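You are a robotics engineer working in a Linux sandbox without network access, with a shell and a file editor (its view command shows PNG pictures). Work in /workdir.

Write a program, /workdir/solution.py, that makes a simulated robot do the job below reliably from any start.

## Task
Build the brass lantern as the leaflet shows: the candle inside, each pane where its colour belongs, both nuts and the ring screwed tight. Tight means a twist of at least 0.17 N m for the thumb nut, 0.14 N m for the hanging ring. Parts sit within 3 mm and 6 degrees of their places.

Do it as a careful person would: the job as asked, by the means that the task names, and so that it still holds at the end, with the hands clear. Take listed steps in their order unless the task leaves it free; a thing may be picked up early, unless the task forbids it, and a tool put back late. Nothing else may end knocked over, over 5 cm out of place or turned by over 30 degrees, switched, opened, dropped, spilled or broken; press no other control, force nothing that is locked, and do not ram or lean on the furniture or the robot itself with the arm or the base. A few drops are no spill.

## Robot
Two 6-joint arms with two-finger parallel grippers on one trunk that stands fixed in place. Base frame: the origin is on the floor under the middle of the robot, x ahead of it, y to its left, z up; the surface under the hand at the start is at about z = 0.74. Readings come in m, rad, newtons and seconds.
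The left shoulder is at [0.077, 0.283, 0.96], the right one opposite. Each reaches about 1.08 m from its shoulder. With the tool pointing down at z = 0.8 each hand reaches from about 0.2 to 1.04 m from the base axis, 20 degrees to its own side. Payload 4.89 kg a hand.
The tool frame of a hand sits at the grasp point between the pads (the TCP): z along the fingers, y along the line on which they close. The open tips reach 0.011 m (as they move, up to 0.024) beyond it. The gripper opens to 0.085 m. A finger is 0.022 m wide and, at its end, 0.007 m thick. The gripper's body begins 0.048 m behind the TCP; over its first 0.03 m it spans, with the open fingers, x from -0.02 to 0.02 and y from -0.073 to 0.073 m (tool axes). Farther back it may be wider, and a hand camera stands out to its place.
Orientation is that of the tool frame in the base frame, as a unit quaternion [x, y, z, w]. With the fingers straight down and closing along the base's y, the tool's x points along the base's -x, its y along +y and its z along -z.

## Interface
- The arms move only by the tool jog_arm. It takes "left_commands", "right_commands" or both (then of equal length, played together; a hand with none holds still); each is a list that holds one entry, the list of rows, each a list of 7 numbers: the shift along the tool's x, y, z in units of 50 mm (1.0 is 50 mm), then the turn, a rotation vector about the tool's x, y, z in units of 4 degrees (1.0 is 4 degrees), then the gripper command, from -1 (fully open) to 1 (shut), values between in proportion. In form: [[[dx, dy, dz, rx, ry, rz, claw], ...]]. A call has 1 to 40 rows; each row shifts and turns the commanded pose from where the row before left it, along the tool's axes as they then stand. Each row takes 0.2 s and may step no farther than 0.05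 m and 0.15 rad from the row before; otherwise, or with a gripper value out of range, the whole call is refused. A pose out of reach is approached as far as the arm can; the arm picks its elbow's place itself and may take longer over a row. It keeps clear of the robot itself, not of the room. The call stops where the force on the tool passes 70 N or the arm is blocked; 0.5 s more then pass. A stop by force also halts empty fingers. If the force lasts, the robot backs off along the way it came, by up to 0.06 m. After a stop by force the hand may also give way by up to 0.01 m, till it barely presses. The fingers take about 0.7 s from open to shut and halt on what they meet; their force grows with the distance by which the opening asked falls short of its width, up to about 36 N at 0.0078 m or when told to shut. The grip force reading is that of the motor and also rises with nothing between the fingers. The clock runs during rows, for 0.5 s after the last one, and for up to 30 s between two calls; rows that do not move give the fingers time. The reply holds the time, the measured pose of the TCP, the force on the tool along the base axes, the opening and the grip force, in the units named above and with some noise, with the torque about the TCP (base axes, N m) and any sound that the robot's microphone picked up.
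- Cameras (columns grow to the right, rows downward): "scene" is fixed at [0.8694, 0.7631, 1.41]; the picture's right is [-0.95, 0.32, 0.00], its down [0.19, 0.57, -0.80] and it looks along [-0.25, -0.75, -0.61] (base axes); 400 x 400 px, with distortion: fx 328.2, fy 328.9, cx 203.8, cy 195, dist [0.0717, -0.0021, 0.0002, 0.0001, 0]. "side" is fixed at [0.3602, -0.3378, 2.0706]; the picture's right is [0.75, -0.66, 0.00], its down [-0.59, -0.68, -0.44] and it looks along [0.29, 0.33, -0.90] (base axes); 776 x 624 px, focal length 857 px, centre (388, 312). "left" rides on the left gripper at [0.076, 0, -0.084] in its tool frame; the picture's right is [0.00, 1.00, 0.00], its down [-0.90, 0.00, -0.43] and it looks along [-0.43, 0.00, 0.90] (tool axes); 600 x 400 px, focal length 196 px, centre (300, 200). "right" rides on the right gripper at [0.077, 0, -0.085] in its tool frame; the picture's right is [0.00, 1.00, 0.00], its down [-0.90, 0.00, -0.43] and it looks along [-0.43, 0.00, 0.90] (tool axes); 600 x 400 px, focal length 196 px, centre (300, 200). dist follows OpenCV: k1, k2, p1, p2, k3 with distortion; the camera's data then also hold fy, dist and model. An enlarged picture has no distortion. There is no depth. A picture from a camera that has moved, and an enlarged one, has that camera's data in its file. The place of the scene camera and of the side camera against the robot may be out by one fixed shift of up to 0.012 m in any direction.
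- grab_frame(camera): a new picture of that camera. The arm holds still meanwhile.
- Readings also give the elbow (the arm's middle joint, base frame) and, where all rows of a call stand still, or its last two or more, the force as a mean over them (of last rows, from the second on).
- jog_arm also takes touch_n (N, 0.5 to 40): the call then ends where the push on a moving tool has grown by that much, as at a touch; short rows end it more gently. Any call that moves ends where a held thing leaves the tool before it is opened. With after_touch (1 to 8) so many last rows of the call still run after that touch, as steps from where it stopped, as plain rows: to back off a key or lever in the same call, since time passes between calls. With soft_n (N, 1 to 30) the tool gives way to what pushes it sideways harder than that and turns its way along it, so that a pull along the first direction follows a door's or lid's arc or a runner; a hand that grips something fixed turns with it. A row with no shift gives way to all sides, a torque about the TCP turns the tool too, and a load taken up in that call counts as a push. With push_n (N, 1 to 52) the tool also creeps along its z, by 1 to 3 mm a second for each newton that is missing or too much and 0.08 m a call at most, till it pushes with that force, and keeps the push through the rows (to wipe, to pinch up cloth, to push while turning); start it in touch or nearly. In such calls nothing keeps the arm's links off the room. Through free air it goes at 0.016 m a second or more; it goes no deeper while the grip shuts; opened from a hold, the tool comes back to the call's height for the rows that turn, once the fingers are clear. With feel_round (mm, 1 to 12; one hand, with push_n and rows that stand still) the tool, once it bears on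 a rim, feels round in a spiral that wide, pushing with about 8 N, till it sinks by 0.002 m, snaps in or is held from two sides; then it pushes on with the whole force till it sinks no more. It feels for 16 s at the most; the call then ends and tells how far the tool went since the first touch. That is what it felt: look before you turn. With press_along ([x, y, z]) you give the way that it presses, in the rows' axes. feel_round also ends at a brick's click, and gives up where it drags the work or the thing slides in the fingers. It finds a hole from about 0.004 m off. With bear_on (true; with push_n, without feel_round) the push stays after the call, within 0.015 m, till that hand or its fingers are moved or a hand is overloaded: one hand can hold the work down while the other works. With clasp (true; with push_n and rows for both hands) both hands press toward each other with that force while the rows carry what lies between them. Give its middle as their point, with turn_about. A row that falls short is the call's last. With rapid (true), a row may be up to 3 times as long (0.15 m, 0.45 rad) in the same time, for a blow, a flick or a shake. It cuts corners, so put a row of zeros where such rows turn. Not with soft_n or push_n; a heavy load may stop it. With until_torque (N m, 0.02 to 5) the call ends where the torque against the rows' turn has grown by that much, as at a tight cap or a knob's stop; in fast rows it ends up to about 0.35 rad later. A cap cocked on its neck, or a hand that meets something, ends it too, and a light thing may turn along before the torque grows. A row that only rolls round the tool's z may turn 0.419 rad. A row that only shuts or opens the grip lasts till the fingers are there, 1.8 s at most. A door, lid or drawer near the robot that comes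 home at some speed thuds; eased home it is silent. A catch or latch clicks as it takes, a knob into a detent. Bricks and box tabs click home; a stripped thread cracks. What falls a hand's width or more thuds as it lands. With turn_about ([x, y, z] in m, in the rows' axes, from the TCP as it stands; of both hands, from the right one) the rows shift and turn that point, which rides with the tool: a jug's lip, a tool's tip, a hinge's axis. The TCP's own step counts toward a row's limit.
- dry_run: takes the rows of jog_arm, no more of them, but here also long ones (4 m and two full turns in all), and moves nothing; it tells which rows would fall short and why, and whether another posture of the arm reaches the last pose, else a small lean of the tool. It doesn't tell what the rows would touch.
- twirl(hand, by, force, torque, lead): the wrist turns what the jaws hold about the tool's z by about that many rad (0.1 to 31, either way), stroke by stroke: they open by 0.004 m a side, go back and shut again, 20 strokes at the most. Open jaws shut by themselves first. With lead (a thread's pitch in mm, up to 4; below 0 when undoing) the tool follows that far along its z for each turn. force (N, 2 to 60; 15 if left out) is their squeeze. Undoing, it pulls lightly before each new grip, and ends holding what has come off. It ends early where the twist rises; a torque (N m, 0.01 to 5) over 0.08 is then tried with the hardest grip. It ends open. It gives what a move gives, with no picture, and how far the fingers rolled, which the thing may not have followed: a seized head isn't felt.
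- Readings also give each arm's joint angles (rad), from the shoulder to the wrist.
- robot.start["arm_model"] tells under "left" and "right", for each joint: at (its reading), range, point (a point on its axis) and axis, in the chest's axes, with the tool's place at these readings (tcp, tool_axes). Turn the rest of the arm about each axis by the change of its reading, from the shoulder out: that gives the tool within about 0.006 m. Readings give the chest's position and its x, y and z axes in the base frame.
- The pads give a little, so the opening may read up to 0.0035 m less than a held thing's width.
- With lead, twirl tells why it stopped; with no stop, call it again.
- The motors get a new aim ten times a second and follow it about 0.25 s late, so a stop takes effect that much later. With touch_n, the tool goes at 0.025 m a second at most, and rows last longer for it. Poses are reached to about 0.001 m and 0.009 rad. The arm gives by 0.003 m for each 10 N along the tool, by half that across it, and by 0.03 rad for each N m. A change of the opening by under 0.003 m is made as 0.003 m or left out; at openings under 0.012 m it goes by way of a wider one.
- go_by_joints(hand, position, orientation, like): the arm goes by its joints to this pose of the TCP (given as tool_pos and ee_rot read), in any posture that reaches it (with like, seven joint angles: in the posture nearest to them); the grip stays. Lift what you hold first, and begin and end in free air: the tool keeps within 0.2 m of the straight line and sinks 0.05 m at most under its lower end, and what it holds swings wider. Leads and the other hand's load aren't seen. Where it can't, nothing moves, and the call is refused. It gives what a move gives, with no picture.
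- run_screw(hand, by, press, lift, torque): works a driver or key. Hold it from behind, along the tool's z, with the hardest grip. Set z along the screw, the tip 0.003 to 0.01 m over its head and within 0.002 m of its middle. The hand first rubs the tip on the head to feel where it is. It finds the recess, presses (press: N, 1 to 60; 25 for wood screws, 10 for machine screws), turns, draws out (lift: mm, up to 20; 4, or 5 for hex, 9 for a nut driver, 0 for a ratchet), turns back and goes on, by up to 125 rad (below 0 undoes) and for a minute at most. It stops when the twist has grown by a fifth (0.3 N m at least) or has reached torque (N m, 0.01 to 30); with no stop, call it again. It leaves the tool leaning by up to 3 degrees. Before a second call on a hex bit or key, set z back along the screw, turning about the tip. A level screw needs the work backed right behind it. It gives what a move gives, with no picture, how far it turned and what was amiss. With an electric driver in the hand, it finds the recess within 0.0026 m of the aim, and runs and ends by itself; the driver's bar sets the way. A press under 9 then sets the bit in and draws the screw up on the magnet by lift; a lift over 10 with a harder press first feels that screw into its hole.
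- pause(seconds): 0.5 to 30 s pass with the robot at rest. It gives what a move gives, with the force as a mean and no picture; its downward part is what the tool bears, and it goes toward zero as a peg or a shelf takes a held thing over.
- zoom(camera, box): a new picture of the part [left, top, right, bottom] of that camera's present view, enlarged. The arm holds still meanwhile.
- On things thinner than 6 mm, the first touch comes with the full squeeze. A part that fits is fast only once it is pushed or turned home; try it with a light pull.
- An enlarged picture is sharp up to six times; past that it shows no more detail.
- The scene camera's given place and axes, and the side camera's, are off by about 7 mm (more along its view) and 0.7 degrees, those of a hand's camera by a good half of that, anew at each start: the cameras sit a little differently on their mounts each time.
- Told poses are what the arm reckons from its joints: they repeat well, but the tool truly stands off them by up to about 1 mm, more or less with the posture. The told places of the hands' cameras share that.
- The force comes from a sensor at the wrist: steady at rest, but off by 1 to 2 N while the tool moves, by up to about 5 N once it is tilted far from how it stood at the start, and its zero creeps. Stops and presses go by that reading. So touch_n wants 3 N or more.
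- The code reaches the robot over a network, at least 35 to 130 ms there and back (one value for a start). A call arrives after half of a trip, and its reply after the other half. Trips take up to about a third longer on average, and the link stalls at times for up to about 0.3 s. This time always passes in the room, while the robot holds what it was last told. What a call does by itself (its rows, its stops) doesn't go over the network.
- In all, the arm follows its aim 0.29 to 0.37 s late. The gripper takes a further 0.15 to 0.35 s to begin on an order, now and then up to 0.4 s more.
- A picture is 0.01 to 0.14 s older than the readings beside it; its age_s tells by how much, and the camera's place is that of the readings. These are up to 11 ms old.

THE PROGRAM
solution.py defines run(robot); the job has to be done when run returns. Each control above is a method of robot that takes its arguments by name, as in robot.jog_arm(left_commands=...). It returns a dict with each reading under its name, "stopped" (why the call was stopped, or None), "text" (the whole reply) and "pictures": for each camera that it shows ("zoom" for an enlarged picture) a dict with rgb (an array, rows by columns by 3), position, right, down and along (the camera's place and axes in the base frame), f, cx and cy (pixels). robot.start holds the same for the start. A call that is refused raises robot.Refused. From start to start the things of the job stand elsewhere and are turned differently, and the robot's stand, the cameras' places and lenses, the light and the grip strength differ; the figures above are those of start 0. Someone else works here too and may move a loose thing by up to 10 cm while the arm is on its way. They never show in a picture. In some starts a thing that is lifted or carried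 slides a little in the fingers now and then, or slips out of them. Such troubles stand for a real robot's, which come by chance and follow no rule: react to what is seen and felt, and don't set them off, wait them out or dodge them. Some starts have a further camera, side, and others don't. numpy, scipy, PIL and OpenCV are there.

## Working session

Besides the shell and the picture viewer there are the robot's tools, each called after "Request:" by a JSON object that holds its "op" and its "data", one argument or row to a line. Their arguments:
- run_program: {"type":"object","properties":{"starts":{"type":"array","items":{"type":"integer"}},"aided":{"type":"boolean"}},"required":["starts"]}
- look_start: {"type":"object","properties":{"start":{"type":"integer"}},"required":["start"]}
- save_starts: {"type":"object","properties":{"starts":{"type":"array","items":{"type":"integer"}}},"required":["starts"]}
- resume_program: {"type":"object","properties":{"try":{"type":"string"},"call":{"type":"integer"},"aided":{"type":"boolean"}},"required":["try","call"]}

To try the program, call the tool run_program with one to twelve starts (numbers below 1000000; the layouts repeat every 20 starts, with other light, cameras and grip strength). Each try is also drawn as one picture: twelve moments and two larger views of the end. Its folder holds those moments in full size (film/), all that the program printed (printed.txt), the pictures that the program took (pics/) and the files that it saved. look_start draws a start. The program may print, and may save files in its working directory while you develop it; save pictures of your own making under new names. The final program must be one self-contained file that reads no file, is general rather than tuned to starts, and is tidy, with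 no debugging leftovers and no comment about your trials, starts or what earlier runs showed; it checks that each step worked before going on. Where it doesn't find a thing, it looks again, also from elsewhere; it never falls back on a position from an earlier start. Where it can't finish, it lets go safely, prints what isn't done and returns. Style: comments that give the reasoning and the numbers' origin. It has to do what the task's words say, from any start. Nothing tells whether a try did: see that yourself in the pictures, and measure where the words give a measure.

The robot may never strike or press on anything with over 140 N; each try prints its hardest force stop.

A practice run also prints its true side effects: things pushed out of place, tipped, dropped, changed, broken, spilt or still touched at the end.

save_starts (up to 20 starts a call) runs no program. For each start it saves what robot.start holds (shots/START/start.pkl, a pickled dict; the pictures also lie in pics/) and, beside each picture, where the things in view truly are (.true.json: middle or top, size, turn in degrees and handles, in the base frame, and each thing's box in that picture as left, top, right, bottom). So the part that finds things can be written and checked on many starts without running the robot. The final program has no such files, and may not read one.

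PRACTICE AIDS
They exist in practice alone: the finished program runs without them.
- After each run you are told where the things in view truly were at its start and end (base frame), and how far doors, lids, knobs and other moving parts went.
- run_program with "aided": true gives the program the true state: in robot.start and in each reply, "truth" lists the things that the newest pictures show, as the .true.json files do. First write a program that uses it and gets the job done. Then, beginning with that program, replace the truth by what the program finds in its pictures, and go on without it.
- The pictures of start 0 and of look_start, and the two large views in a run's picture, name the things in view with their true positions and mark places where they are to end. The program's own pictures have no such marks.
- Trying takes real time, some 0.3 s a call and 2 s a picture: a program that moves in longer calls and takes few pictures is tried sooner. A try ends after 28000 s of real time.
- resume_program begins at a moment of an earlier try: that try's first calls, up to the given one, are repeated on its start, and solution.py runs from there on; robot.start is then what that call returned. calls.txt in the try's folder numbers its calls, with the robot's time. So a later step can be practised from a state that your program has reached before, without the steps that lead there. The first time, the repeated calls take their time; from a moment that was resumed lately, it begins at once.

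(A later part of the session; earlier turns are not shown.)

```bash
cd /workdir; cat src/g_job.py
```

```text
# ---------------------------------------------------------------- the job

def slots(degrees):
    """The places of the two panes that face this way and the opposite way in the frame."""
    return [flat(0, 0, 0, np.radians(a)) @ flat(SLOT_OUT, 0, DECK, np.pi / 2) for a in (degrees, degrees + 180)]


# The leaflet's steps. Its view from above shows like colours opposite each other, and going
# anticlockwise from either stud: red, green, blue.
STEPS = [(candle, None, [flat(0, 0, DECK)]),
         (pane, "red", slots(30)),
         (pane, "green", slots(90)),
         (pane, "blue", slots(150)),
         (roof, None, [flat(0, 0, EAVES)]),
         (nut, None, [flat(x, 0, EAVES + EAR) for x in (STUD_OUT, -STUD_OUT)]),
         (ring, None, [flat(0, 0, EAVES + ROOF_KNOB)])]
STATIONS = [(0.60, 0.45), (0.82, 0.45), (0.78, 0.12), (0.60, 0.12)]     # each hand's half of the table
ATTEMPTS = 5
IN_HAND = (3, 1, 3, 1, 3, 1)    # between flat pads a part can slide two ways and turn about one
PITCH = 1 * MM                  # of the M6 studs
SPARE_TWIST = 0.11              # N m over what is asked: four times the error of a measured twist


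class Job(Scene):
    def __init__(self, robot):
        super().__init__([Hand(robot, "left"), Hand(robot, "right")])
        self.robot = robot
        self.wanted = [Thing(kind, None, colour) for kind, colour, places in STEPS for _ in places]
        self.calibrated = False
        self.surveys = 0
        self.sure = False       # whether the scene is as believed
        self.lowered = None     # the part last lowered into a place, and that place, till it is seen there
        self.slack = None       # a part that sits on its stud but is not yet tight

    def build(self):
        for kind, colour, places in STEPS:
            places = list(places)
            while places:
                self.insist(self.add, kind, colour, places)
                if self.slack:
                    self.insist(self.screw)
        for hand in self.hands:
            hand.park()

    def insist(self, step, *args):
        """Does a step. After any trouble the hands withdraw and look over the table again."""
        for attempt in range(ATTEMPTS):
            try:
                if not self.sure:
                    self.withdraw(keep=(pane,))
                    self.survey()
                    self.sure = True
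                return step(*args)
            except (Trouble, self.robot.Refused) as trouble:
                TRACE("TROUBLE", trouble)
                self.sure = False
                if attempt == ATTEMPTS - 1:
                    raise

    def withdraw(self, keep=()):
        """Gets both hands clear and puts back what they hold, except for upright things of the kinds to keep."""
        for hand in self.hands:
            if not hand.thing and hand.aim[2, 3] < CRUISE - 0.01:
                hand.open(hand.width + RELEASE)
            hand.move(*hand.way_up(hand.aim), step=0.015)
        for hand in self.hands:
            hand.park()
        for hand in self.hands:
            if hand.thing and not (hand.thing.kind in keep and hand.thing.upright):
                self.set_down(hand)
                hand.park()

    # ---- finding the things

    def survey(self):
        """Finds all things. Each new survey turns the cameras another way."""
        yaw, views = (0, 0.7, -0.7)[self.surveys % 3], []
        self.surveys += 1
        for hand in self.hands:
            if not hand.thing:
                hand.open(FULL_OPEN)
                for x, y in STATIONS:
                    hand.travel(hand.drawn_in(hanging((x, hand.sign * y + 0.05, CRUISE), yaw)))
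                    views.append(hand.look())
                hand.park()
        TRACE("survey", views)
        self.find_lantern(views)
        if any(hand.thing for hand in self.hands):
            return
        survey, known, kinds = Survey(views), [self.lantern, *self.fitted()], [t.kind for t in self.wanted]
        for thing in known:
            survey.hide(thing)
        count = len(known)
        # Large things first, as they hide small ones. Nothing small is wider than 66 mm.
        survey.find([kind for kind in kinds if kind is roof], known)
        survey.find([rack, rack], known)
        if pane in kinds:
            survey.find_panes(known)
        standing = sum(thing.kind is pane for thing in known[count:])
        survey.find([kind for kind in kinds if kind in (candle, nut, ring)]
                    + [pane] * (kinds.count(pane) - standing), known, widest=0.066)
        self.loose, self.clutter, self.inland = known[count:], survey.clutter(), survey.inland
        TRACE("found", self, views)

    def find_lantern(self, views):
        """The frame is looked for where it was, and else all over the table."""
        if self.lantern:
            quality, T = settle(views, self.lantern.kind, self.lantern.pose, outlines(self.fitted()))
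            TRACE("lantern", quality, show(inv(self.lantern.pose) @ T))
        if not self.lantern or quality < 0.45:
            found = []
            Survey(views).find([self.lantern.kind if self.lantern else frame], found)
            if not found:
                raise Trouble("the frame was not found")
            self.lantern = self.lantern or found[0]
            T = min((found[0].pose @ turn for turn in frame.turns), key=lambda T: norm(T - self.lantern.pose))
        self.lantern.pose = T
        for hand in [] if self.calibrated else self.hands[::-1]:
            views = []
            for yaw in np.radians([-80, 0, 80]):
                # The fingertips stay 8 cm over the studs.
                (hand.go if views else hand.travel)(hand.drawn_in(hanging((*T[:2, 3], 0.98), yaw)))
                views.append(hand.look(self.lantern.corners))
            hand.park()
            miss, self.lantern.pose = calibrate(hand, views, self.lantern.pose)
            TRACE("calibrated", hand.side, miss, show(inv(told_mount(hand.side)) @ hand.mount))
            if miss > 1.5:
                raise Trouble(f"the {hand.side} camera's pictures of the frame disagree by {miss:.1f} pixels")
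        self.calibrated = True

    def locate(self, thing, hand, tool):
        """Corrects a thing's pose by a close picture from the given pose of the tool, and gives the picture."""
        self.other(hand).park()
        hand.travel(hand.drawn_in(tool))
        view, others = hand.look(thing.corners), outlines(self.things(but=thing))
        if thing.kind is pane and thing.upright:
            # It may lean in its slot by 3 degrees; the fingers will straighten it about its foot.
            quality, T = follow([view], PANE, thing.pose, (3, 3, 0, 2, 0, 3), others, thing.pose)
            TRACE("locate", view, thing, T, others, quality)
            T = flat(*T[:3, 3], yaw_of(T))
        else:
            quality, T = settle([view], thing.kind, thing.pose, others)
            TRACE("locate", view, thing, T, others, quality)
        if quality < 0.4:
            raise Trouble(f"the {thing} is not where it was")
        thing.pose = T
        return view

    # ---- taking a part

    def fetch(self, parts, places):
        """Takes one of these alike parts with a hand that can put it in, and moves its place to the head
        of the list. Where that can't be done yet, it stands the part up or moves it to a better spot."""
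        kind = parts[0].kind
        if not parts[0].upright:
            return self.stand_up(parts[0])
        ways = {(part, i): self.choose(part, lambda hand, G, points: self.placing(hand, kind, G, place, points)[0])
                for part in parts if part.upright for i, place in enumerate(places)}
        # Of two alike parts, each gets the place that leaves the best way for the other.
        pairs = min(([pair for pair in zip(parts, order) if pair in ways] for order in permutations(range(len(places)))),
                    key=lambda pairs: sum(ways[pair][0] for pair in pairs))
        part, i = min(pairs, key=lambda pair: ways[pair][0])
        cost, hand, G = ways[part, i]
        TRACE("plan", str(part), i, round(cost, 1), hand and hand.side)
        if hand:
            places.insert(0, places.pop(i))
            if kind is roof:
                # The roof will hide the frame from this hand's camera, so it looks first, from the same pose.
                _, place = self.placing(hand, kind, G, places[0], self.obstacles(but=part))
                self.locate(self.lantern, hand, raised(self.lantern.pose @ place @ G, kind.entry + HOVER))
            return self.pick(part, hand, G)
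        if kind is pane:
            raise Trouble(f"no hand can both take the {part} and put it in")
        spot = self.free_spot(part)
        _, hand, G = self.choose(part, lambda hand, G, points: self.setting(hand, kind, G, spot, points)[0])
        self.pick(part, hand, G)
        _, part.pose = self.setting(hand, kind, G, spot, self.obstacles())
        self.set_down(hand)

    def pick(self, thing, hand, G):
        if not hand:
            raise Trouble(f"no hand can get at the {thing}")
        hand.open(thing.width + APPROACH)
        self.locate(thing, hand, raised(thing.pose @ G, 0.055))
        hand.creep(raised(thing.pose @ G, 0.025), thing.pose @ G)
        hand.shut(thing.width)
        self.loose.remove(thing)
        hand.thing, hand.held = thing, inv(G)
        # Slowly at first: what slips then falls back where it stood.
        hand.go(raised(hand.aim, 0.025), step=0.008, rest=0)
        hand.rise()

    def set_down(self, hand):
        """A held thing's pose tells where it is to be set down; unless changed, that is where it came from."""
        thing = hand.thing
        hand.travel(raised(thing.pose @ inv(hand.held), 0.025))
        if not hand.move(raised(hand.aim, -0.035), step=0.002, rest=0, touch_n=4):
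            raise Trouble(f"the {thing} did not meet the table")
        hand.let_go(thing.width + APPROACH)
        self.loose.append(thing)
        hand.rise()

    def stand_up(self, thing):
        """One hand takes a lying thing across its foot and the other takes it from that hand by its top."""
        kind, spot = thing.kind, self.free_spot(thing)

        def onward(hand, G, points):
            cost, _, K = meeting(hand, self.other(hand), kind, G)
            return cost + self.setting(self.other(hand), kind, K, spot, points)[0]

        cost, giver, G = self.choose(thing, onward)
        TRACE("plan lying", str(thing), round(cost, 1), giver and giver.side)
        self.pick(thing, giver, G)
        taker = self.other(giver)
        _, T, K = meeting(giver, taker, kind, G)
        giver.travel(T @ G)
        own = giver.look(apply(T, kind.shape.corners))
        quality, T = follow([own], kind.shape, own.tool @ giver.held, IN_HAND, (), own.tool, own.tool[:3, ::2].T[:2])
        TRACE("in giver", own, Thing(kind, own.tool @ giver.held), T, (), quality)
        giver.held = inv(own.tool) @ T
        taker.open(kind.grip[0] + APPROACH)
        taker.travel(backed(T @ K, 0.12))
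        try:
            taker.go(backed(T @ K, 0.05))
            view, fingers = taker.look(apply(T, kind.shape.corners)), [(own.gripper, own.tool)]
            quality, M = follow([view], kind.shape, T, (3, 3, 3, 1, 1, 1), fingers, axes=view.camera[:3, :2].T)
            TRACE("from taker", view, Thing(kind, T), M, fingers, quality)
            if quality < 0.35:
                raise Trouble(f"the {taker.side} hand does not see the {thing} in the other")
            taker.creep(backed(M @ K, 0.03), M @ K)
            taker.shut(kind.grip[0])
        except Trouble:
            taker.open(kind.grip[0] + APPROACH)
            taker.go(backed(taker.aim, 0.08), step=0.02)
            raise
        giver.let_go(thing.width + APPROACH)
        _, thing.pose = self.setting(taker, kind, K, spot, self.obstacles())
        taker.thing, taker.held = thing, inv(K)
        giver.go(backed(giver.aim, 0.07), step=0.02, rest=0)
        giver.park()
        if kind is not pane:
            self.set_down(taker)

    # ---- putting it in

    def add(self, kind, colour, places):
        """Puts such a part into one of the places, and strikes that place off the list."""
        name = Thing(kind, None, colour)
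        for _ in range(4):
            if any(hand.thing for hand in self.hands):
                break
            parts = [t for t in self.loose if str(t) == str(name)][:len(places)]
            if len(parts) < len(places) and self.lowered:
                # What is neither on the table nor in a hand may be in its place after all.
                if any(self.sits(hand, *self.lowered, kind.thread) for hand in self.hands):
                    return self.record(places)
            if not parts:
                raise Trouble(f"no {name} was found")
            self.fetch(parts, places)
        for hand in self.hands:
            for i, place in enumerate(places if hand.thing else []):
                cost, place = self.placing(hand, kind, inv(hand.held), place, self.obstacles())
                if cost < NO_WAY:
                    places.insert(0, places.pop(i))
                    self.put_in(hand, place)
                    return self.record(places)
        raise Trouble(f"the {name} can't be brought to its place")

    def record(self, places):
        """Notes that the part last lowered is in the first of the places."""
        (part, place), self.lowered = self.lowered, None
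        del places[0], self.wanted[0]
        if part.kind is roof:
            self.lantern.kind = roofed_frame
        else:
            self.built[part] = place
        self.slack = part if part.kind.thread else None

    def over(self, hand, place, height):
        """The tool's pose that holds the part this high over its place."""
        return raised(self.lantern.pose @ place, height) @ inv(hand.held)

    def height(self, hand, place):
        return (hand.pose @ hand.held - self.lantern.pose @ place)[2, 3]

    def put_in(self, hand, place):
        part, watcher = hand.thing, self.other(hand)
        kind, hover = part.kind, part.kind.entry + HOVER
        # Fast till the part is 15 mm over the lantern's top; the second hand comes only after the first.
        clear = self.lantern.corners[:, 2].max() + 0.015 - (TABLE + place[2, 3])
        hand.travel(hand.drawn_in(self.over(hand, place, clear)))
        goal = self.over(hand, place, hover)
        watcher.open(FULL_OPEN)
        watcher.travel(self.watch_post(watcher, Thing(kind, goal @ hand.held), goal))
        self.lowered = (part, place)
        hand.creep(raised(goal, 0.01), goal)
        for _ in range(3):
            self.line_up(hand, place, hover)
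            if self.lower(hand, place):
                break
            hand.go(raised(hand.aim, hover - self.height(hand, place)), step=0.01)
        else:
            raise Trouble(f"the {part} does not go in")
        hand.let_go(kind.grip[0] + RELEASE)
        hand.rise()
        if not self.seen(watcher, part, place, kind.thread):
            raise Trouble(f"the {part} is not seen in its place")

    def line_up(self, hand, place, hover):
        """Corrects the hand till the part hangs over its place. The arm ends its moves some 0.4 mm
        off at random, so what is left under 0.8 mm is made good on the way down."""
        for _ in range(4):
            self.measure(hand)
            goal = self.over(hand, place, hover)
            miss = inv(goal @ hand.held) @ hand.aim @ hand.held
            TRACE("miss", show(miss))
            if norm(miss[:2, 3]) < 0.0008 and norm(rotvec(miss)) < 0.012 and miss[2, 3] > -0.003:
                return
            hand.go(raised(goal, 0.01), goal, step=0.012)
        raise Trouble(f"the {hand.thing} can't be lined up")

    def measure(self, hand):
        """Finds the lantern as the working hand sees it, and how the part sits in the fingers. The
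        watching hand's picture gives the depth."""
        kind, T = hand.thing.kind, hand.aim @ hand.held
        corners = apply(T, kind.shape.corners)
        around = T[:3, 3] + 0.04 * np.array([[1, 1, 0], [1, -1, 0], [-1, 1, 0], [-1, -1, 0], [0, 0, -1]])
        own = hand.look(np.vstack([corners, around]))
        T, fingers = own.tool @ hand.held, [(own.gripper, own.tool)]
        hiding = outlines(self.fitted()) + [(kind.shape, T)] + fingers
        if kind is not roof:
            quality, F = follow([own], self.lantern.kind.shape, self.lantern.pose, (2, 2, 0, 0, 0, 1), hiding)
            TRACE("own", own, self.lantern, F, hiding, quality)
            if quality < 0.35:
                raise Trouble("the lantern is not where it was")
            self.lantern.pose = F
        side = self.watch(self.other(hand), corners, hiding)
        hiding = outlines([self.lantern, *self.fitted()]) + fingers
        quality, M = follow([own, side], kind.shape, T, IN_HAND, hiding, own.tool, own.tool[:3, ::2].T[:2])
        TRACE("held", [own, side], Thing(kind, T), M, hiding, quality)
        if quality < 0.3:
            raise Trouble(f"the {hand.thing} is not seen in the fingers")
        hand.held = inv(own.tool) @ M

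    def watch(self, watcher, points, hiding):
        """A picture of the lantern and these points. The two arms disagree by a millimetre or two,
        so the camera's pose is taken from the lantern in it."""
        view = watcher.look(np.vstack([points, self.lantern.corners]))
        quality, F = follow([view], self.lantern.kind.shape, self.lantern.pose, (1, 1, 1, 0.1, 0.1, 0.2), hiding)
        TRACE("side", view, self.lantern, F, hiding, quality)
        if quality < 0.35:
            raise Trouble("the lantern is not where it was")
        view.tool = self.lantern.pose @ inv(F) @ view.tool
        return view

    def lower(self, hand, place):
        """Feels the part down: gently into the groove or onto the stud, faster along it, gently home.
        Tells whether it came to rest within 2 mm of the right height."""
        kind = hand.thing.kind
        hand.go(self.over(hand, place, kind.entry + HOVER - 0.001), rest=0)
        stages = [(kind.entry - 0.005, 0.002, 5), (0.008, 0.005, 8)] if kind is pane else []
        for height, step, touch in stages + [(kind.thread - 0.005, 0.002, 5)]:
            if hand.move(self.over(hand, place, height), step=step, rest=0, touch_n=touch):
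                break
        TRACE("touch", round(self.height(hand, place) / MM, 1))
        if self.height(hand, place) > kind.thread + 0.002:
            # A chamfer guides it in, but only under a push that makes the arm give sideways.
            hand.move(raised(hand.aim, kind.thread - 0.005 - self.height(hand, place)), step=0.002, rest=0, touch_n=10)
            TRACE("pushed", round(self.height(hand, place) / MM, 1))
        return abs(self.height(hand, place) - kind.thread) < 0.002

    def seen(self, watcher, part, place, height):
        """Whether the watching hand's picture shows the part within 2.5 mm of this height over its place."""
        shape, others = part.kind.shape, [t for t in self.things(but=part) if t is not self.lantern]
        T = raised(self.lantern.pose @ place, height)
        view = self.watch(watcher, apply(T, shape.corners), outlines(others) + [(shape, T)])
        quality, M = follow([view], shape, T, (0.3, 0.3, 3, 0, 0, 0), outlines(self.things(but=part)), axes=[UP])
        TRACE("seen", view, Thing(part.kind, T), M, outlines(self.things(but=part)), quality)
        return quality > 0.3 and abs((M - T)[2, 3]) < 0.0025

    def sits(self, watcher, part, place, height):
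        """As seen, for a hand that has yet to go and look."""
        worker = self.other(watcher)
        worker.park()
        watcher.open(FULL_OPEN)
        watcher.travel(self.watch_post(watcher, Thing(part.kind, self.lantern.pose @ place), worker.aim))
        return self.seen(watcher, part, place, height)

    # ---- screwing

    def screw(self):
        """Screws the slack part tight, and checks that it has gone all the way down."""
        part = self.slack
        kind = part.kind
        hand, G, start, stroke = self.turning(part)
        hand.open(kind.clear)
        start = inv(self.lantern.pose) @ start
        self.find_turn(hand, raised(self.lantern.pose @ start @ flat(0, 0, 0, -stroke / 2) @ G, 0.05))
        self.tighten(hand, G, self.lantern.pose @ start, stroke)
        hand.open(kind.clear)
        self.find_turn(hand, raised(hand.aim, 0.05))
        if not any(self.sits(watcher, part, self.built[part], 0) for watcher in (self.other(hand), hand)):
            raise Trouble(f"the {part} is tight but not seen down on its seat")
        self.slack = None

    def find_turn(self, hand, tool):
        """Finds the lantern afresh, as turning may shift it, and the way that the slack part faces."""
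        part = self.slack
        view = self.locate(self.lantern, hand, tool)
        if not part.kind.round:
            others, shape = outlines(self.things(but=part)), part.kind.shape
            guesses = [raised(T, h) for T in spun(part.pose, shape, range(0, 180, 6)) for h in (0, part.kind.thread)]
            T = fit([view], shape, match([view], shape, guesses, 0.002, others=others), (1, 1, 3, 0, 0, 5), others=others)
            TRACE("turn", view, part, T, others, likeness([view], shape, T, others))
            if likeness([view], shape, T, others) < 0.3:
                raise Trouble(f"the {part} is not seen on its stud")
            self.built[part] = self.built[part] @ flat(0, 0, 0, yaw_of(inv(part.pose) @ T))
            self.fitted()

    def tighten(self, hand, G, start, stroke):
        """Fast strokes till the part meets its seat, then small steps till the measured twist is enough.
        The twist grows by some 0.6 N m for each radian."""
        part = self.slack
        kind = part.kind

        def turn(a, b, sink, **options):
            """From angle a to b of the stroke; the fingers bear down by `sink`, so that the thread catches."""
            angles = np.linspace(a, b, int(abs(b - a) / ROW - 0.01) + 2)[1:]
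            return hand.play([raised(start @ flat(0, 0, 0, -c) @ G, -sink) for c in angles], **options)

        angle = yaw_of(inv(part.pose) @ start) % kind.period
        tool = start @ flat(0, 0, 0, -angle) @ G
        hand.go(hand.drawn_in(raised(tool, 0.05)))
        hand.creep(hand.drawn_in(raised(tool, 0.025)), tool)
        zero = hand.twist()
        left, careful = 2 * np.pi * (kind.thread / PITCH + 4), 2
        hand.shut(kind.grip[0])
        while left > 0:
            before = angle
            if careful:
                angle = min(angle + 0.07, stroke)
                stopped = turn(before, angle, 0.0007)
                twist = hand.twist() - zero
                TRACE("twist", round(twist, 3), round(left, 2))
                if twist > kind.tight + SPARE_TWIST:
                    OVERDO(hand, turn, angle, stroke, zero)  #DEV
                    return
                careful -= twist < 0.05
            else:
                stopped = turn(before, stroke, 0.0007, until_torque=0.1)
                angle = np.pi + wrap(yaw_of(start) - yaw_of(hand.aim @ inv(G)) - np.pi + 0.2) - 0.2
                if stopped and "torque" in stopped:
                    stopped, careful = None, 5
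            left -= max(angle - before, 0.02)
            if angle > stroke - 0.02 and not stopped:
                hand.open(kind.clear)
                hand.trim(hand.pose)
                stopped = turn(angle, angle % kind.period, 0)
                angle %= kind.period
                hand.shut(kind.grip[0])
            if stopped:
                raise Trouble(f"the {hand.side} hand was stopped: {stopped}")
        raise Trouble(f"the {part} turns without getting tight")


def run(robot):
    robot = Spy(robot)  #DEV
    job = Job(robot)
    try:
        job.build()
    except (Trouble, robot.Refused) as trouble:
        undone = [f"screw the {job.slack} tight"] * bool(job.slack) + [f"put in the {part}" for part in job.wanted]
        print(f"Stopped, because {trouble}. Not done: {'; '.join(undone) or 'park the hands'}.")
        try:
            job.withdraw()
        except (Trouble, robot.Refused) as trouble:
            print(f"The hands are not clear, because {trouble}.")
    else:
        print("The lantern is built.")
```

```bash
cd /workdir; cat src/e_survey.py src/f_plan.py src/z_dev.py src/y_exp.py
```

```text
# ---------------------------------------------------------------- a plan of the table

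CELL = 3 * MM
PLAN = np.stack(np.meshgrid(np.arange(0.3, 1.14, CELL), np.arange(-0.72, 0.84, CELL), indexing="ij"), -1)


# Hues are log(red / green) and log(blue / green), less those of the table.
def bare(red, blue):
    return np.hypot(red / 0.17, blue / 0.09) < 1


def covered(red, blue):
    return ~bare(red, blue)


# Brass and wood lie at red 0.25 to 0.7 and blue under -0.4.
GLASS = {"red": lambda red, blue: (red > 0.75) & (blue < 0.1),
         "green": lambda red, blue: (red < 0.1) & (blue < -0.15),
         "blue": lambda red, blue: blue > 0.3}


def distance_to(mask):
    return cv2.distanceTransform((~mask).astype("u1"), cv2.DIST_L2, 5) * CELL


class Survey:
    """Wide pictures from several places. Where none of them shows bare table, something stands."""

    def __init__(self, views):
        self.views = views
        self.layers = []
        rows, columns = np.mgrid[2:400:4, 2:600:4]
        for view in views:
            log = np.log(view.image + 12)
            rays = np.c_[(np.c_[columns.ravel(), rows.ravel()] - view.centre) / view.f, np.ones(rows.size)]
            fingers = view.hidden(apply(view.camera, 0.25 * rays)).reshape(rows.shape).astype("u1")
            shown = 1 - cv2.resize(cv2.dilate(fingers, np.ones((7, 7))), (600, 400))
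            self.layers.append(np.dstack([log[..., 0] - log[..., 1], log[..., 2] - log[..., 1], shown]).astype("f4"))
        # Each camera has its own colour cast. Most of what lies straight ahead of the robot is table.
        ahead = self.level(0)[:, (abs(PLAN[..., 0] - 0.72) < 0.17) & (abs(PLAN[..., 1]) < 0.5)]
        for view, layer in zip(views, self.layers):
            cells = ahead[[v.hand is view.hand for v in views]]
            layer[..., :2] -= np.median(cells[cells[..., 2] > 0.99][:, :2], axis=0)
        self.bare = self.share(0, bare) > 0.3
        _, patches, stats, _ = cv2.connectedComponentsWithStats(self.bare.astype("u1"))
        largest = cv2.findNonZero((patches == 1 + stats[1:, cv2.CC_STAT_AREA].argmax()).astype("u1"))
        hull = cv2.fillConvexPoly(np.zeros(patches.shape, "u1"), cv2.convexHull(largest), 1)
        self.inland = distance_to(hull == 0)    # how far each cell lies from the table's edge

    def level(self, height):
        """For each picture and each cell of the plan, this high over the table: the two hues, and
        whether the picture shows the place."""
        (x, y), out = PLAN[0, 0], []
        to_base = np.array([[0, CELL, x], [CELL, 0, y], [0, 0, TABLE + height], [0, 0, 1]])
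        for view, layer in zip(self.views, self.layers):
            lens = np.array([[view.f, 0, view.centre[0]], [0, view.f, view.centre[1]], [0, 0, 1]])
            out.append(cv2.warpPerspective(layer, lens @ inv(view.camera)[:3] @ to_base, PLAN.shape[1::-1],
                                           flags=cv2.INTER_LINEAR | cv2.WARP_INVERSE_MAP))
        return np.array(out)

    def share(self, height, test):
        """The share of the pictures in which each cell's hues pass the test."""
        red, blue, shown = np.moveaxis(self.level(height), -1, 0)
        return (test(red, blue) & (shown > 0.99)).sum(0) / np.maximum((shown > 0.99).sum(0), 1)

    def thicker_than(self, width):
        """The cells that belong to covered patches at least this wide, such as the leaflet or a tin."""
        return distance_to(distance_to(self.share(0.01, covered) < 0.7) > width / 2) < width / 2 + 3 * CELL

    def hide(self, thing):
        """Blanks a thing that is accounted for, so that what lies behind it is judged by other pictures."""
        for view, layer in zip(self.views, self.layers):
            mask = np.zeros(layer.shape[:2], "u1")
            for solid in thing.kind.shape.solids:
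                uv = np.clip(view.project(apply(thing.pose, solid.corners)), -1e4, 1e4)
                cv2.fillConvexPoly(mask, cv2.convexHull(np.rint(uv).astype("i4")), 1)
            layer[cv2.dilate(mask, np.ones((5, 5))) > 0, 2] = 0

    def guesses(self, kind, rest, heights):
        """For each cell: how well the kind's cross-sections, with clear table round them, fit there
        (0 to 1), and at which yaw."""
        reach = np.linalg.norm(apply(rest, kind.shape.corners)[:, :2], axis=1).max()
        n = int(reach / CELL) + 6
        near = np.stack(np.meshgrid(*[np.arange(-n, n + 1) * CELL] * 2, indexing="ij"), -1)
        yaws = np.arange(0, kind.period if rest is UPRIGHT else 2 * np.pi, max(0.09, 2 * CELL / reach))
        turns = [cv2.getRotationMatrix2D((n, n), np.degrees(a), 1) for a in yaws]
        scores = 0
        for height in np.array(heights) * MM:
            filled = np.clip(2 * self.share(height, covered) - 1, 0, 1).astype("f4")
            inside = kind.shape.distance(apply(inv(rest), np.dstack([near, np.full(near.shape[:2], height)]))) <= 0
            rim = abs(distance_to(inside) - 3 * CELL) < 1.5 * CELL
            kernel = inside / inside.sum() - rim / rim.sum()
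            scores = scores + np.array([cv2.filter2D(filled, -1, cv2.warpAffine(kernel, M, kernel.shape)) for M in turns])
        return scores.max(0) / len(heights), yaws[scores.argmax(0)]

    def find(self, wanted, known, widest=0.2):
        """Looks for the wanted kinds (a list, with repeats) and adds what it finds to the known things.
        Cross-sections tell where to look; the edges there tell what it is and how it rests."""
        wanted = list(wanted)
        options = [(kind, rest, *self.guesses(kind, rest, heights))
                   for kind in dict.fromkeys(wanted) for rest, heights in kind.rests]
        searched = (self.inland > 0.015) & ~self.thicker_than(widest)
        spots = np.max([scores for _, _, scores, _ in options], axis=0, initial=0) * searched
        for _ in range(len(wanted) + 4):
            if not wanted or spots.max() < 0.3:
                break
            away = np.linalg.norm(PLAN - PLAN[np.unravel_index(spots.argmax(), spots.shape)], axis=2)
            results = []
            for kind, rest, scores, yaws in options:
                cell = np.unravel_index((scores * (away < 0.015)).argmax(), away.shape)
                if kind in wanted and scores[cell] > 0.5 * spots.max():
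                    guess = flat(*PLAN[cell], TABLE, yaws[cell]) @ rest
                    results.append((*settle(self.views, kind, guess, outlines(known)), kind))
            quality, T, kind = max(results, key=lambda r: r[0], default=(0, None, None))
            TRACE('spot', round(spots.max(), 2), PLAN[np.unravel_index(spots.argmax(), spots.shape)], [(k.name, round(T[2, 2]), round(float(q), 2)) for q, T, k in results])
            spots[away < min(kind.shape.radius for kind in wanted) + 0.01] = 0
            if quality > 0.45:
                known.append(Thing(kind, T, self.colour(T, outlines(known)) if kind is pane else None))
                wanted.remove(kind)
                self.hide(known[-1])
                spots[np.linalg.norm(PLAN - known[-1].middle[:2], axis=2) < kind.shape.radius] = 0

    def find_panes(self, known):
        """Adds the panes that stand in the racks, whose three slots are 75 mm apart."""
        for T in [t.pose @ flat(x, 0, RACK_FLOOR) for t in known if t.kind is rack for x in (-0.075, 0, 0.075)]:
            others = outlines(known)
            leaning = fit(self.views, PANE, T, (1, 1, 0, 3, 1, 0), T, others, (3, 2, 2))
            TRACE('pane', round(float(likeness(self.views, PANE, leaning, others)), 2), self.colour(T, others))
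            if likeness(self.views, PANE, leaning, others) > 0.45:
                known.append(Thing(pane, T, self.colour(T, others)))
                self.hide(known[-1])

    def colour(self, T, others):
        """The colour of the glass of a pane at T."""
        points = apply(T, [(x, 0, z) for x in (-0.01, 0, 0.01) for z in np.arange(0.03, 0.1, 0.01)])
        hues = []
        for view, layer in zip(self.views, self.layers):
            uv = view.project(points)
            column, row = np.rint(uv[view.shows(uv) & ~view.hidden(points, others)]).astype(int).T
            hues += list(layer[row, column])
        red, blue, _ = np.reshape(hues, (-1, 3)).T
        votes = {name: test(red, blue).sum() for name, test in GLASS.items()}
        return max(votes, key=votes.get)

    def clutter(self):
        """Points on top of whatever else stands on the table. Seen from above and before, a column
        over the leaflet looks covered to any height, so nothing is taken to be steeper than 2.5 in 1."""
        depth = distance_to(self.bare)
        standing = (self.inland > 0.015) & (depth > 2 * CELL)
        top = np.zeros(standing.shape)
        for height in np.arange(0.01, 0.25, 0.015):
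            standing &= (self.share(height, covered) > 0.8) & (2.5 * depth > height)
            top[standing] = height
        return np.dstack([PLAN, TABLE + top])[::2, ::2][top[::2, ::2] > 0]


def settle(views, kind, T, others):
    """The pose near T, on the table, that the pictures bear out best, and how well they do."""
    views = [v for v in views if v.shows(v.project(apply(T, kind.shape.middle)))]
    spin = 0 if kind.round and T[2, 2] > 0.9 else 2
    angles = np.degrees(4 * MM / kind.shape.radius) * np.arange(-spin, spin + 1)
    T = match(views, kind.shape, spun(T, kind.shape, angles), 0.008, others=others)
    T = fit(views, kind.shape, T, (4, 4, 0, 0, 0, 2 * spin), others=others, reaches=(7, 4, 3, 2, 2))
    return likeness(views, kind.shape, T, others), T


def calibrate(hand, views, T):
    """Sets the hand's camera mount by pictures of the frame from three sides, and gives the frame's pose.
    The told mount is some 4 mm and 0.4 degrees out, which is more than the grooves allow."""
    marks, seen = FRAME.corners[::7], []
    for view in views:
        own = match([view], FRAME, spun(T, FRAME, (-4, 0, 4)), 0.02)
        own = fit([view], FRAME, own, (10, 10, 10, 1, 1, 5), reaches=(10, 7, 4, 3, 2, 2))
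        seen.append(view.project(apply(own, marks)))

    def misses(x):
        """x: the change of the mount and of the frame's place, in mm and mrad."""
        hand.mount = told_mount(hand.side) @ pose(x[:3] * MM, x[3:6] * MM)
        points = apply(T @ flat(x[6] * MM, x[7] * MM, 0, x[8] * MM), marks)
        return np.r_[np.ravel([v.project(points) - uv for v, uv in zip(views, seen)]), 0.3 * x[:6]]

    x = least_squares(misses, np.zeros(9)).x
    return misses(x).std(), T @ flat(x[6] * MM, x[7] * MM, 0, x[8] * MM)


# ---------------------------------------------------------------- choosing hands and grasps

LEANS = np.radians([0, 8, -8, 15, -15, 22, -22])
ROW = np.radians(15)
ANY_TURN = [flat(0, 0, 0, i * ROW) for i in range(24)]
APPROACH = 0.018    # the fingers come down this much wider than the thing
RELEASE = 0.012     # and let it go by this much, which the posts and the candle leave room for
HOVER = 0.005       # a part is lined up this far above where it first meets the lantern


def first(option):
    return option[0]


def grasp(tool, lowest, width):
    """The tool, slid along its fingers till the lowest corner of their tips (22 by 7.5 mm each)
    is at the given height."""
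    corners = [(x, y * (w / 2 + 0.0075), fingertip(w))
               for x in (-0.011, 0.011) for y in (-1, 1) for w in (width, width + APPROACH)]
    return backed(tool, (apply(tool, corners)[:, 2].min() - lowest) / tool[2, 2])


def upright_grasp(kind, yaw=0.0, lean=0.0, tips=None):
    """In the part's own frame. A leaning finger crosses the part's axis 10 mm above its tip."""
    tips = kind.grip[1] if tips is None else tips
    return grasp(hanging((0, 0, tips + 0.01), yaw, lean), tips, kind.grip[0])


def grasps(thing):
    """The ways to take a thing as it rests, each as its cost and the tool's pose in the thing's frame."""
    kind = thing.kind
    if thing.upright:
        # The roof's knob is round, so the fingers can close on it from any side.
        yaws = np.radians(np.arange(0, 180, 30) if kind is roof else [0])
        return [(abs(lean) / 0.2, upright_grasp(kind, yaw, lean)) for lean in LEANS for yaw in yaws]
    # Across the thing, with the tips 2 mm off the table. The hand may lean along it and roll round it,
    # except at a pane, which is flat and only 4 mm thick.
    point, out = apply(thing.pose, (0, 0, kind.side_grip[1])), []
    for lean, roll in [(0, 0)] if kind is pane else product(LEANS, LEANS[:5]):
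        for side in (1, -1):
            tool = hanging(point, yaw_of(thing.pose) + side * np.pi / 2, lean) @ pose(rotvec=(roll, 0, 0))
            tool = grasp(tool, TABLE + (0.0005 if kind is pane else 0.002), thing.width)
            # The tips must get past its widest place.
            if apply(inv(tool), point)[2] < fingertip(thing.width) - (0.001 if kind is pane else 0.003):
                out.append(((abs(lean) + abs(roll)) / 0.2, inv(thing.pose) @ tool))
    return sorted(out, key=first)


def meeting(giver, taker, kind, G):
    """For handing over a thing that was taken lying with the grasp G: the cost, the thing's pose and
    the taker's grasp. The hands lean alike, each to its own side, well above the lantern."""
    width, _, tips = kind.side_grip
    lean = np.arccos(-G[2, 2]) / 2
    tilted = pose((0.5, 0, 1.1), (-taker.sign * lean, 0, 0)) @ pose((0, 0, -tips))
    T = min((tilted @ turn for turn in ANY_TURN), key=lambda T: (T @ G)[2, 2])
    fingers = apply(G, Shape(gripper_shape(width).solids + CAMERA_BOX).wire)
    options = []
    for yaw in (0, np.pi):
        K = upright_grasp(kind, yaw, tips=tips)
        gap = min(Shape(gripper_shape(w).solids + CAMERA_BOX).distance(apply(inv(K), fingers)).min()
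                  for w in (kind.grip[0], kind.grip[0] + APPROACH))
        cost = giver.strain(T @ G) + taker.strain(T @ K) + max(0.015 - gap, 0) / 0.004
        options.append((cost if gap > 0.002 else NO_WAY, T, K))
    return min(options, key=first)


class Scene:
    """Where everything is believed to be, and the choices that follow from it."""

    def __init__(self, hands):
        self.hands = hands
        self.lantern = None                 # the frame; once the roof is on, the two as one
        self.built = {}                     # the other parts in it, each with its pose in the frame
        self.loose = []                     # racks and parts on the table
        self.clutter = np.zeros((0, 3))
        self.inland = None

    def other(self, hand):
        return self.hands[hand is self.hands[0]]

    def fitted(self):
        """The parts in the lantern, at the poses that follow from the lantern's."""
        for part, place in self.built.items():
            part.pose = self.lantern.pose @ place
        return list(self.built)

    def things(self, but=None):
        return [t for t in [self.lantern, *self.fitted(), *self.loose] if t is not but]

    def obstacles(self, but=None):
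        return np.vstack([self.clutter] + [apply(t.pose, t.kind.shape.wire) for t in self.things(but)])

    def choose(self, thing, onward):
        """The cheapest way to take the thing, as (cost, hand, grasp); onward(hand, grasp, obstacles)
        is the cost of what is then to be done with it. A pane leaves its rack after 18 mm."""
        best, points = (NO_WAY, None, None), self.obstacles(but=thing)
        turns = thing.kind.turns if thing.upright else [UPRIGHT]
        for cost, G in grasps(thing):
            for hand in self.hands:
                if cost < best[0]:
                    taking, i = hand.easiest([thing.pose @ turn @ G for turn in turns], thing.width + APPROACH, 0.025, points)
                    if cost + taking < best[0]:
                        best = min(best, (cost + taking + onward(hand, G, points), hand, turns[i] @ G), key=first)
        return best

    def placing(self, hand, kind, G, place, points):
        """The cost of putting a part, held with the grasp G, into this place of the lantern, and
        the place in that one of its alike turns which suits the hand best. A thread takes any turn."""
        places = [place @ turn for turn in (ANY_TURN if kind.thread else kind.turns)]
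        cost, i = hand.easiest([self.lantern.pose @ p @ G for p in places], kind.grip[0] + RELEASE,
                               kind.entry + HOVER + 0.01, points)
        return cost, places[i]

    def free_spot(self, thing):
        """A place on the table that both hands reach, with room round it for the gripper."""
        radius = np.linalg.norm(thing.kind.shape.corners[:, :2], axis=1).max()
        cells = (np.abs(PLAN - (0.6, 0)) < (0.18, 0.19)).all(-1) & (self.inland > radius + 0.03)
        spots, points = PLAN[::5, ::5][cells[::5, ::5]], self.obstacles(but=thing)[:, :2]
        room = np.array([np.linalg.norm(points - spot, axis=1).min() for spot in spots])
        best = (np.minimum(room, 0.12) - 0.1 * np.linalg.norm(spots - (0.58, 0), axis=1)).argmax()
        if room[best] < radius + 0.015:
            raise Trouble(f"there is no room to set the {thing} down")
        return flat(*spots[best], TABLE)

    def setting(self, hand, kind, G, spot, points):
        """As placing, for standing it on a spot on the table."""
        poses = [spot @ turn for turn in ANY_TURN]
        cost, i = hand.easiest([T @ G for T in poses], kind.grip[0] + APPROACH, 0.025, points)
        return cost, poses[i]

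    def watch_post(self, hand, thing, worker):
        """The pose from which the idle hand's camera sees most of the thing, across the sight of
        the working hand, whose tool is at `worker`. From 0.36 m away the two grippers stay apart."""
        shape, points = thing.kind.shape, self.obstacles()
        target = np.r_[thing.middle[:2], max(thing.middle[2], TABLE + 0.1)]
        hiding = outlines(self.things()) + [(gripper_shape(thing.width), worker)]
        options = []
        for bearing in np.radians(np.arange(60, 136, 15)):
            T = hanging((0, 0, 0), hand.sign * (bearing - np.pi), np.radians(-40))
            sight = T[:3, :3] @ [-np.sin(0.26), 0, np.cos(0.26)]    # past the fingers
            eye = target - 0.36 * sight
            T = hand.drawn_in(shifted(T, eye - (T @ hand.mount)[:3, 3]))
            if hand.strain(T) < NO_WAY and hand.clearance(T, FULL_OPEN, points) > 0.03:
                edge, share, outer = shape.samples(apply(inv(thing.pose), eye), 0.002)
                seen = np.sum(outer & ~behind(eye, apply(thing.pose, shape.point(edge, share)), hiding))
                across = abs(np.cross(unit(sight * [1, 1, 0]), unit(worker[:3, 0] * [1, 1, 0]))[2])
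                options.append((-seen * (0.5 + across) / (4 + hand.strain(T)), T))
        if not options:
            raise Trouble(f"the {hand.side} hand finds no place to watch from")
        return min(options, key=first)[1]

    def turning(self, part):
        """The best way to screw a part down in clockwise strokes: the hand, its grasp, the pose that
        this grasp would fit at the start of a stroke, and the stroke's angle."""
        kind, points, options = part.kind, self.obstacles(but=part), []
        starts = [part.pose @ inv(turn) for turn in ANY_TURN]
        for hand, lean in product(self.hands, LEANS[:5]):
            G = upright_grasp(kind, 0, lean, kind.grip[1] + kind.thread)
            good = [hand.strain(T @ G) < NO_WAY and hand.clearance(T @ G, kind.clear, points) > 0.002 for T in starts]
            rows = [(good[i:] + good[:i] + [False]).index(False) - 1 for i in range(len(good))]
            i, stroke = int(np.argmax(rows)), max(rows) * ROW
            # A stroke must get past the turn after which the fingers fit the part again.
            if stroke > max(kind.period, 1.0):
                middle = starts[i] @ flat(0, 0, 0, -stroke / 2) @ G
                options.append((abs(lean) / 0.2 + hand.strain(middle) - stroke, hand, G, starts[i], stroke))
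        if not options:
            raise Trouble(f"no hand can turn the {part}")
        return min(options, key=first)[1:]


# ======================================================================== development hooks
import pickle, time, json
_log=open('log.txt','w',buffering=1)
def log(*a): print(*a,file=_log)
np.set_printoptions(precision=2, suppress=True, linewidth=220)
def show(T): return f'{T[:3,3]*1000} {np.degrees(rotvec(T))}'
_count=[0]
def dump(view, tag, items=()):
    _count[0]+=1; name=f'{_count[0]:03d}_{tag}'
    im=cv2.convertScaleAbs(view.image[...,::-1],alpha=1.25); im=cv2.resize(im,None,fx=1.5,fy=1.5,interpolation=cv2.INTER_CUBIC)
    for shape,T,others in items:
        l,n,o=view.edges(shape,T,others,8)
        for u,oo in zip(view.project(apply(T,l)),o): cv2.circle(im,tuple(np.round(((u+.5)*1.5-.5)*16).astype(int)),14,(255,0,255) if oo else (255,255,0),-1,cv2.LINE_AA,4)
    cv2.imwrite(name+'.jpg',im,[cv2.IMWRITE_JPEG_QUALITY,88])
    if not hasattr(view,'saved'):
        view.saved=name
        pickle.dump(dict(view.picture,width=view.width,side=view.hand.side,mount=view.hand.mount,poses=[T for _,T,_ in items],truth=view.truth),open(name+'.pkl','wb'))
    return name
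def TRACE(tag,*a):
    if tag=='survey':
        for v in a[0]: dump(v,'survey')
    elif tag=='found':
        log('FOUND','; '.join(f"{t}{'' if t.upright else ' LYING'} {t.middle[:2]*1000}" for t in a[0].things()))
    elif len(a)==5 and isinstance(a[1],Thing):
        views,thing,T,others,q=a; views=views if isinstance(views,list) else [views]
        names=[dump(v,tag.replace(' ','')+'_'+thing.kind.name,[(thing.kind.shape,T,others)]) for v in views]
        log(tag.upper(),names[0],thing,'q',round(float(q),2),[round(float(likeness([v],thing.kind.shape,T,others)),2) for v in views] if len(views)>1 else '','moved',show(inv(thing.pose)@T))
    else: log(tag.upper(),*a)
_vinit=View.__init__
def _vi(self,picture,hand):
    _vinit(self,picture,hand); self.picture=picture; self.width=hand.width; self.truth=getattr(hand.robot,'truth',None)
View.__init__=_vi
class Spy:
    def __init__(s,robot): s.r=robot; s.start=robot.start; s.Refused=robot.Refused; s.truth=robot.start.get('truth'); s.n=0; s.t0=time.time()
    def __getattr__(s,name):
        def call(**kw):
            r=getattr(s.r,name)(**kw); s.n+=1; s.last=r
            if r.get('truth') is not None: s.truth=r['truth']
            if name not in('zoom','grab_frame'):
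                side='left' if 'left_commands' in kw or kw.get('hand')=='left' else 'right'
                opt={k:v for k,v in kw.items() if not k.endswith('_commands')}
                rows=len(kw[side+'_commands'][0]) if side+'_commands' in kw else ''
                if name=='pause': log(f"    [{s.n}] pause L F={np.array(r['left_contact_force'])} Tz={r['left_torque'][2]}  R F={np.array(r['right_contact_force'])} Tz={r['right_torque'][2]}")
                elif side+'_tool_pos' in r:
                    log(f"    [{s.n}] {name} {side[0]} {rows} {opt or ''} t={r.get('time')} p={np.array(r[side+'_tool_pos'])*1000} F={np.array(r[side+'_contact_force'])} T={np.array(r[side+'_torque'])} w={r[side+'_gripper_width']*1000:.1f} q7={r[side+'_joint angles'][-1]}"+(f" STOP {r['stopped'][:110]}" if r['stopped'] else ''))
                for l in r['text'].split('\n'):
                    if l and not l.startswith(('time:','left_','right_','chest','left joints allow','right joints allow','truth')) and l!=r['stopped'] and 'stopped in row' not in l: log('       >>',l[:400])
            return r
        return call
def OVERDO(hand,turn,angle,stroke,zero): pass
def truth_things(truth):
    out=[]
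    for t in truth:
        n=t['name']; x,y,z=t['centre']; a=np.radians(t['yaw'])
        if n=='hanging ring': out.append(('ring',RING,flat(x,y,.748,a)@pose(rotvec=[np.radians(105.6),0,0])@pose([0,0,-.024])))
        elif n=='pane rack': out.append(('rack',RACK,flat(x,y,TABLE,a)))
        elif n.endswith('pane'): out.append((n,PANE,flat(x,y,TABLE+RACK_FLOOR,a)))
        elif n in('lantern frame','lantern roof','pillar candle','thumb nut'): out.append((n.split()[1],dict(frame=FRAME,roof=ROOF,candle=CANDLE,nut=NUT)[n.split()[1]],flat(x,y,TABLE,a)))
    return out


def OVERDO(hand,turn,angle,stroke,zero):
    if hand.width>0.01: return
    for k in range(8):
        if angle+0.07>stroke: return
        turn(angle,angle+0.07,0.0007); angle+=0.07; t=hand.twist()-zero; log('OVERDO',round(t,3))
        if t>0.45: return
```

```bash
cd /workdir; cat tools/lib.py tools/m.py; cat /tmp/h.py; ls runs; ls runs/013_start32 | head -20
```

```text
import os,pickle,glob,json,time
os.environ['OMP_NUM_THREADS']='1'; os.environ['OPENBLAS_NUM_THREADS']='1'
for _f in sorted(glob.glob('/workdir/src/[a-h]_*.py')): exec(compile(open(_f).read(),_f,'exec'))
np.set_printoptions(precision=2,suppress=True,linewidth=200)
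class FakeHand:
    def __init__(s,side,width=.085,mount=None): s.side=side; s.width=width; s.mount=told_mount(side) if mount is None else mount
def loadview(f,hand):
    p=pickle.load(open(f,'rb')); hand.width=p.get('width',.085); return View(p,hand)
def draw(view,items,scale=1.5,gain=1.2):
    im=cv2.resize(cv2.convertScaleAbs(view.image[...,::-1],alpha=gain),None,fx=scale,fy=scale,interpolation=cv2.INTER_CUBIC)
    for shape,T,others in items:
        l,n,o=view.edges(shape,T,others)
        for u,oo in zip(view.project(apply(T,l)),o): cv2.circle(im,tuple(np.round(((u+.5)*scale-.5)*16).astype(int)),14,(255,0,255) if oo else (255,255,0),-1,cv2.LINE_AA,4)
    return im
def sheet(ims,out,cols=2):
    ims=list(ims)
    while len(ims)%cols: ims.append(ims[0]*0)
    cv2.imwrite(out,np.vstack([np.hstack(ims[i:i+cols]) for i in range(0,len(ims),cols)]))
def show(T): return f'{T[:3,3]*1000} {np.degrees(rotvec(T))}'
def load(f):
    f=glob.glob(f if f.endswith('.pkl') else 'runs/'+f+'*.pkl')[0]
    p=pickle.load(open(f,'rb')); v=View(p,FakeHand(p['side'],p['width'],p['mount'])); v.p=p; return v
def crop(v,point,half=40,scale=8,items=()):
    u=np.rint(v.project(np.array(point))).astype(int); im=draw(v,items,scale,1.3)
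    im=cv2.copyMakeBorder(im,*[half*scale]*4,cv2.BORDER_CONSTANT)
    return im[u[1]*scale:(u[1]+2*half)*scale,u[0]*scale:(u[0]+2*half)*scale]
def rundir(s): return sorted(glob.glob(f'/workdir/runs/01[01]_start{s}'))[0]
def load_all(s):
    hands={k:FakeHand(k) for k in('left','right')}; out={'survey':[],'cal':[]}; truth={}
    for f in sorted(glob.glob(rundir(s)+'/*.pkl')):
        p=pickle.load(open(f,'rb')); v=View(p,hands[p['side']]); v.p=p; out[f.split('_')[-1][:-4]].append(v)
        for t in p['truth']: truth[(t['name'],tuple(t['centre']))]=t
    return hands,out['survey'],out['cal'],list(truth.values())
exec(open('/workdir/src/z_dev.py').read().split('def truth_things')[1].join(['def truth_things','']))
def TRACE(*a): pass
import sys,cv2,numpy as np
# usage: m.py out cols scale files...
out,cols,sc=sys.argv[1],int(sys.argv[2]),float(sys.argv[3])
ims=[]
for f in sys.argv[4:]:
    im=cv2.imread(f)
    if im is None: print('missing',f); continue
    if ims: 
        h,w=ims[0].shape[:2]; k=min(h/im.shape[0],w/im.shape[1]); im=cv2.resize(im,None,fx=k,fy=k,interpolation=cv2.INTER_AREA if k<1 else cv2.INTER_CUBIC); o=np.zeros((h,w,3),np.uint8); im=im[:h,:w]; o[:im.shape[0],:im.shape[1]]=im; im=o
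    else: im=cv2.resize(im,None,fx=sc,fy=sc,interpolation=cv2.INTER_AREA if sc<1 else cv2.INTER_CUBIC)
    cv2.putText(im,f.split('/')[-1][:-4],(4,14),0,0.5,(0,255,255),1)
    ims.append(im)
while len(ims)%cols: ims.append(np.zeros_like(ims[0]))
cv2.imwrite(out,np.vstack([np.hstack(ims[i:i+cols]) for i in range(0,len(ims),cols)]))
exec(open('/workdir/tools/lib.py').read())
import sys,re
def pane2(g):
    def bar(x0,x1,z0,z1,y=2,**kw): return prism(rectangle(x0,x1,-y,y),z0,z1,**kw)
    glass=rectangle(-20.5,20.5,3.5,104.5)
    return Shape([bar(-24,-20.5,0,108),bar(20.5,24,0,108),bar(-20.5,20.5,0,3.5),bar(-20.5,20.5,104.5,108),bar(-20.5,20.5,3.5,104.5,g,drawn=False)],
      [(np.c_[glass[:,0],np.full(4,g*s),glass[:,1]],(0,s,0)) for s in(1,-1)])
def cases(run):
    L=open(f'runs/{run}/log.txt').read().split('\n'); grp=0
    for i,l in enumerate(L):
        if l.startswith('PLAN'): grp+=1
        if l.startswith('HELD') and 'pane' in l:
            n=int(l.split()[1][:3]); yield grp,f'{run}/{n-2:03d}',f'{run}/{n-1:03d}'
def setup(a,b):
    own=load(a); side=load(b); F=own.p['poses'][0]; G=side.p['poses'][0]; side.tool=F@inv(G)@side.tool
    ln=LEANS[np.abs(LEANS-np.arcsin(own.tool[2,0])).argmin()]
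    cand=[inv(upright_grasp(pane,0,l)) for l in (ln,-ln)]; H=max(cand,key=lambda H:(own.tool@H)[2,2])
    return own,side,F,H
if __name__=='__main__':
  g=float(sys.argv[1]); S=pane2(g) if g<2 else PANE
  for run in sys.argv[2:]:
    cnt={}
    for grp,a,b in cases('013_start'+run):
        cnt[grp]=cnt.get(grp,0)+1
        if cnt[grp]>4: continue
        own,side,F,H=setup(a,b); T0=own.tool@H; hid=[(FRAME,F),(own.gripper,own.tool)]
        t=time.time()
        T=match([side],S,[own.tool@pose(rotvec=(0,np.radians(d),0))@H for d in(-2,-1,0,1,2)],0.008,own.tool[:3,::2].T,hid)
        M=fit([own,side],S,T,(3,0,3,0,3,0),own.tool,hid,(4,3,2,2))
        Y=fit([own],S,M,(0,.5,0,0,0,0),own.tool,hid,(2,2,2))
        d=lambda T:np.r_[(inv(T0)@T)[[0,2],3]*1000,np.degrees(rotvec(inv(T0)@T))[1]]
        print(a[9:],grp,d(T),d(M),'y %.2f'%((inv(M)@Y)[1,3]*1000),'q %.2f %.2f'%(likeness([own],S,M,hid),likeness([side],S,M,hid)),'%.1fs'%(time.time()-t),flush=True)
002_start18
003_start18
004_start10
005_start18
005_start6
006_start8
007_start12
007_start13
007_start15
008_start1
008_start12
008_start13
008_start15
009_start12
010_start20
010_start21
010_start22
010_start23
010_start24
010_start25
010_start26
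010_start27
010_start28
010_start29
010_start30
010_start31
011_start32
011_start33
011_start34
011_start35
011_start36
011_start37
011_start38
011_start39
012_start21
012_start26
012_start32
012_start38
013_start23
013_start28
013_start32
013_start38
001_survey.jpg
001_survey.pkl
002_survey.jpg
002_survey.pkl
003_survey.jpg
003_survey.pkl
004_survey.jpg
004_survey.pkl
005_survey.jpg
005_survey.pkl
006_survey.jpg
006_survey.pkl
007_survey.jpg
007_survey.pkl
008_survey.jpg
008_survey.pkl
009_locate_candle.jpg
009_locate_candle.pkl
010_own_frame.jpg
010_own_frame.pkl
```

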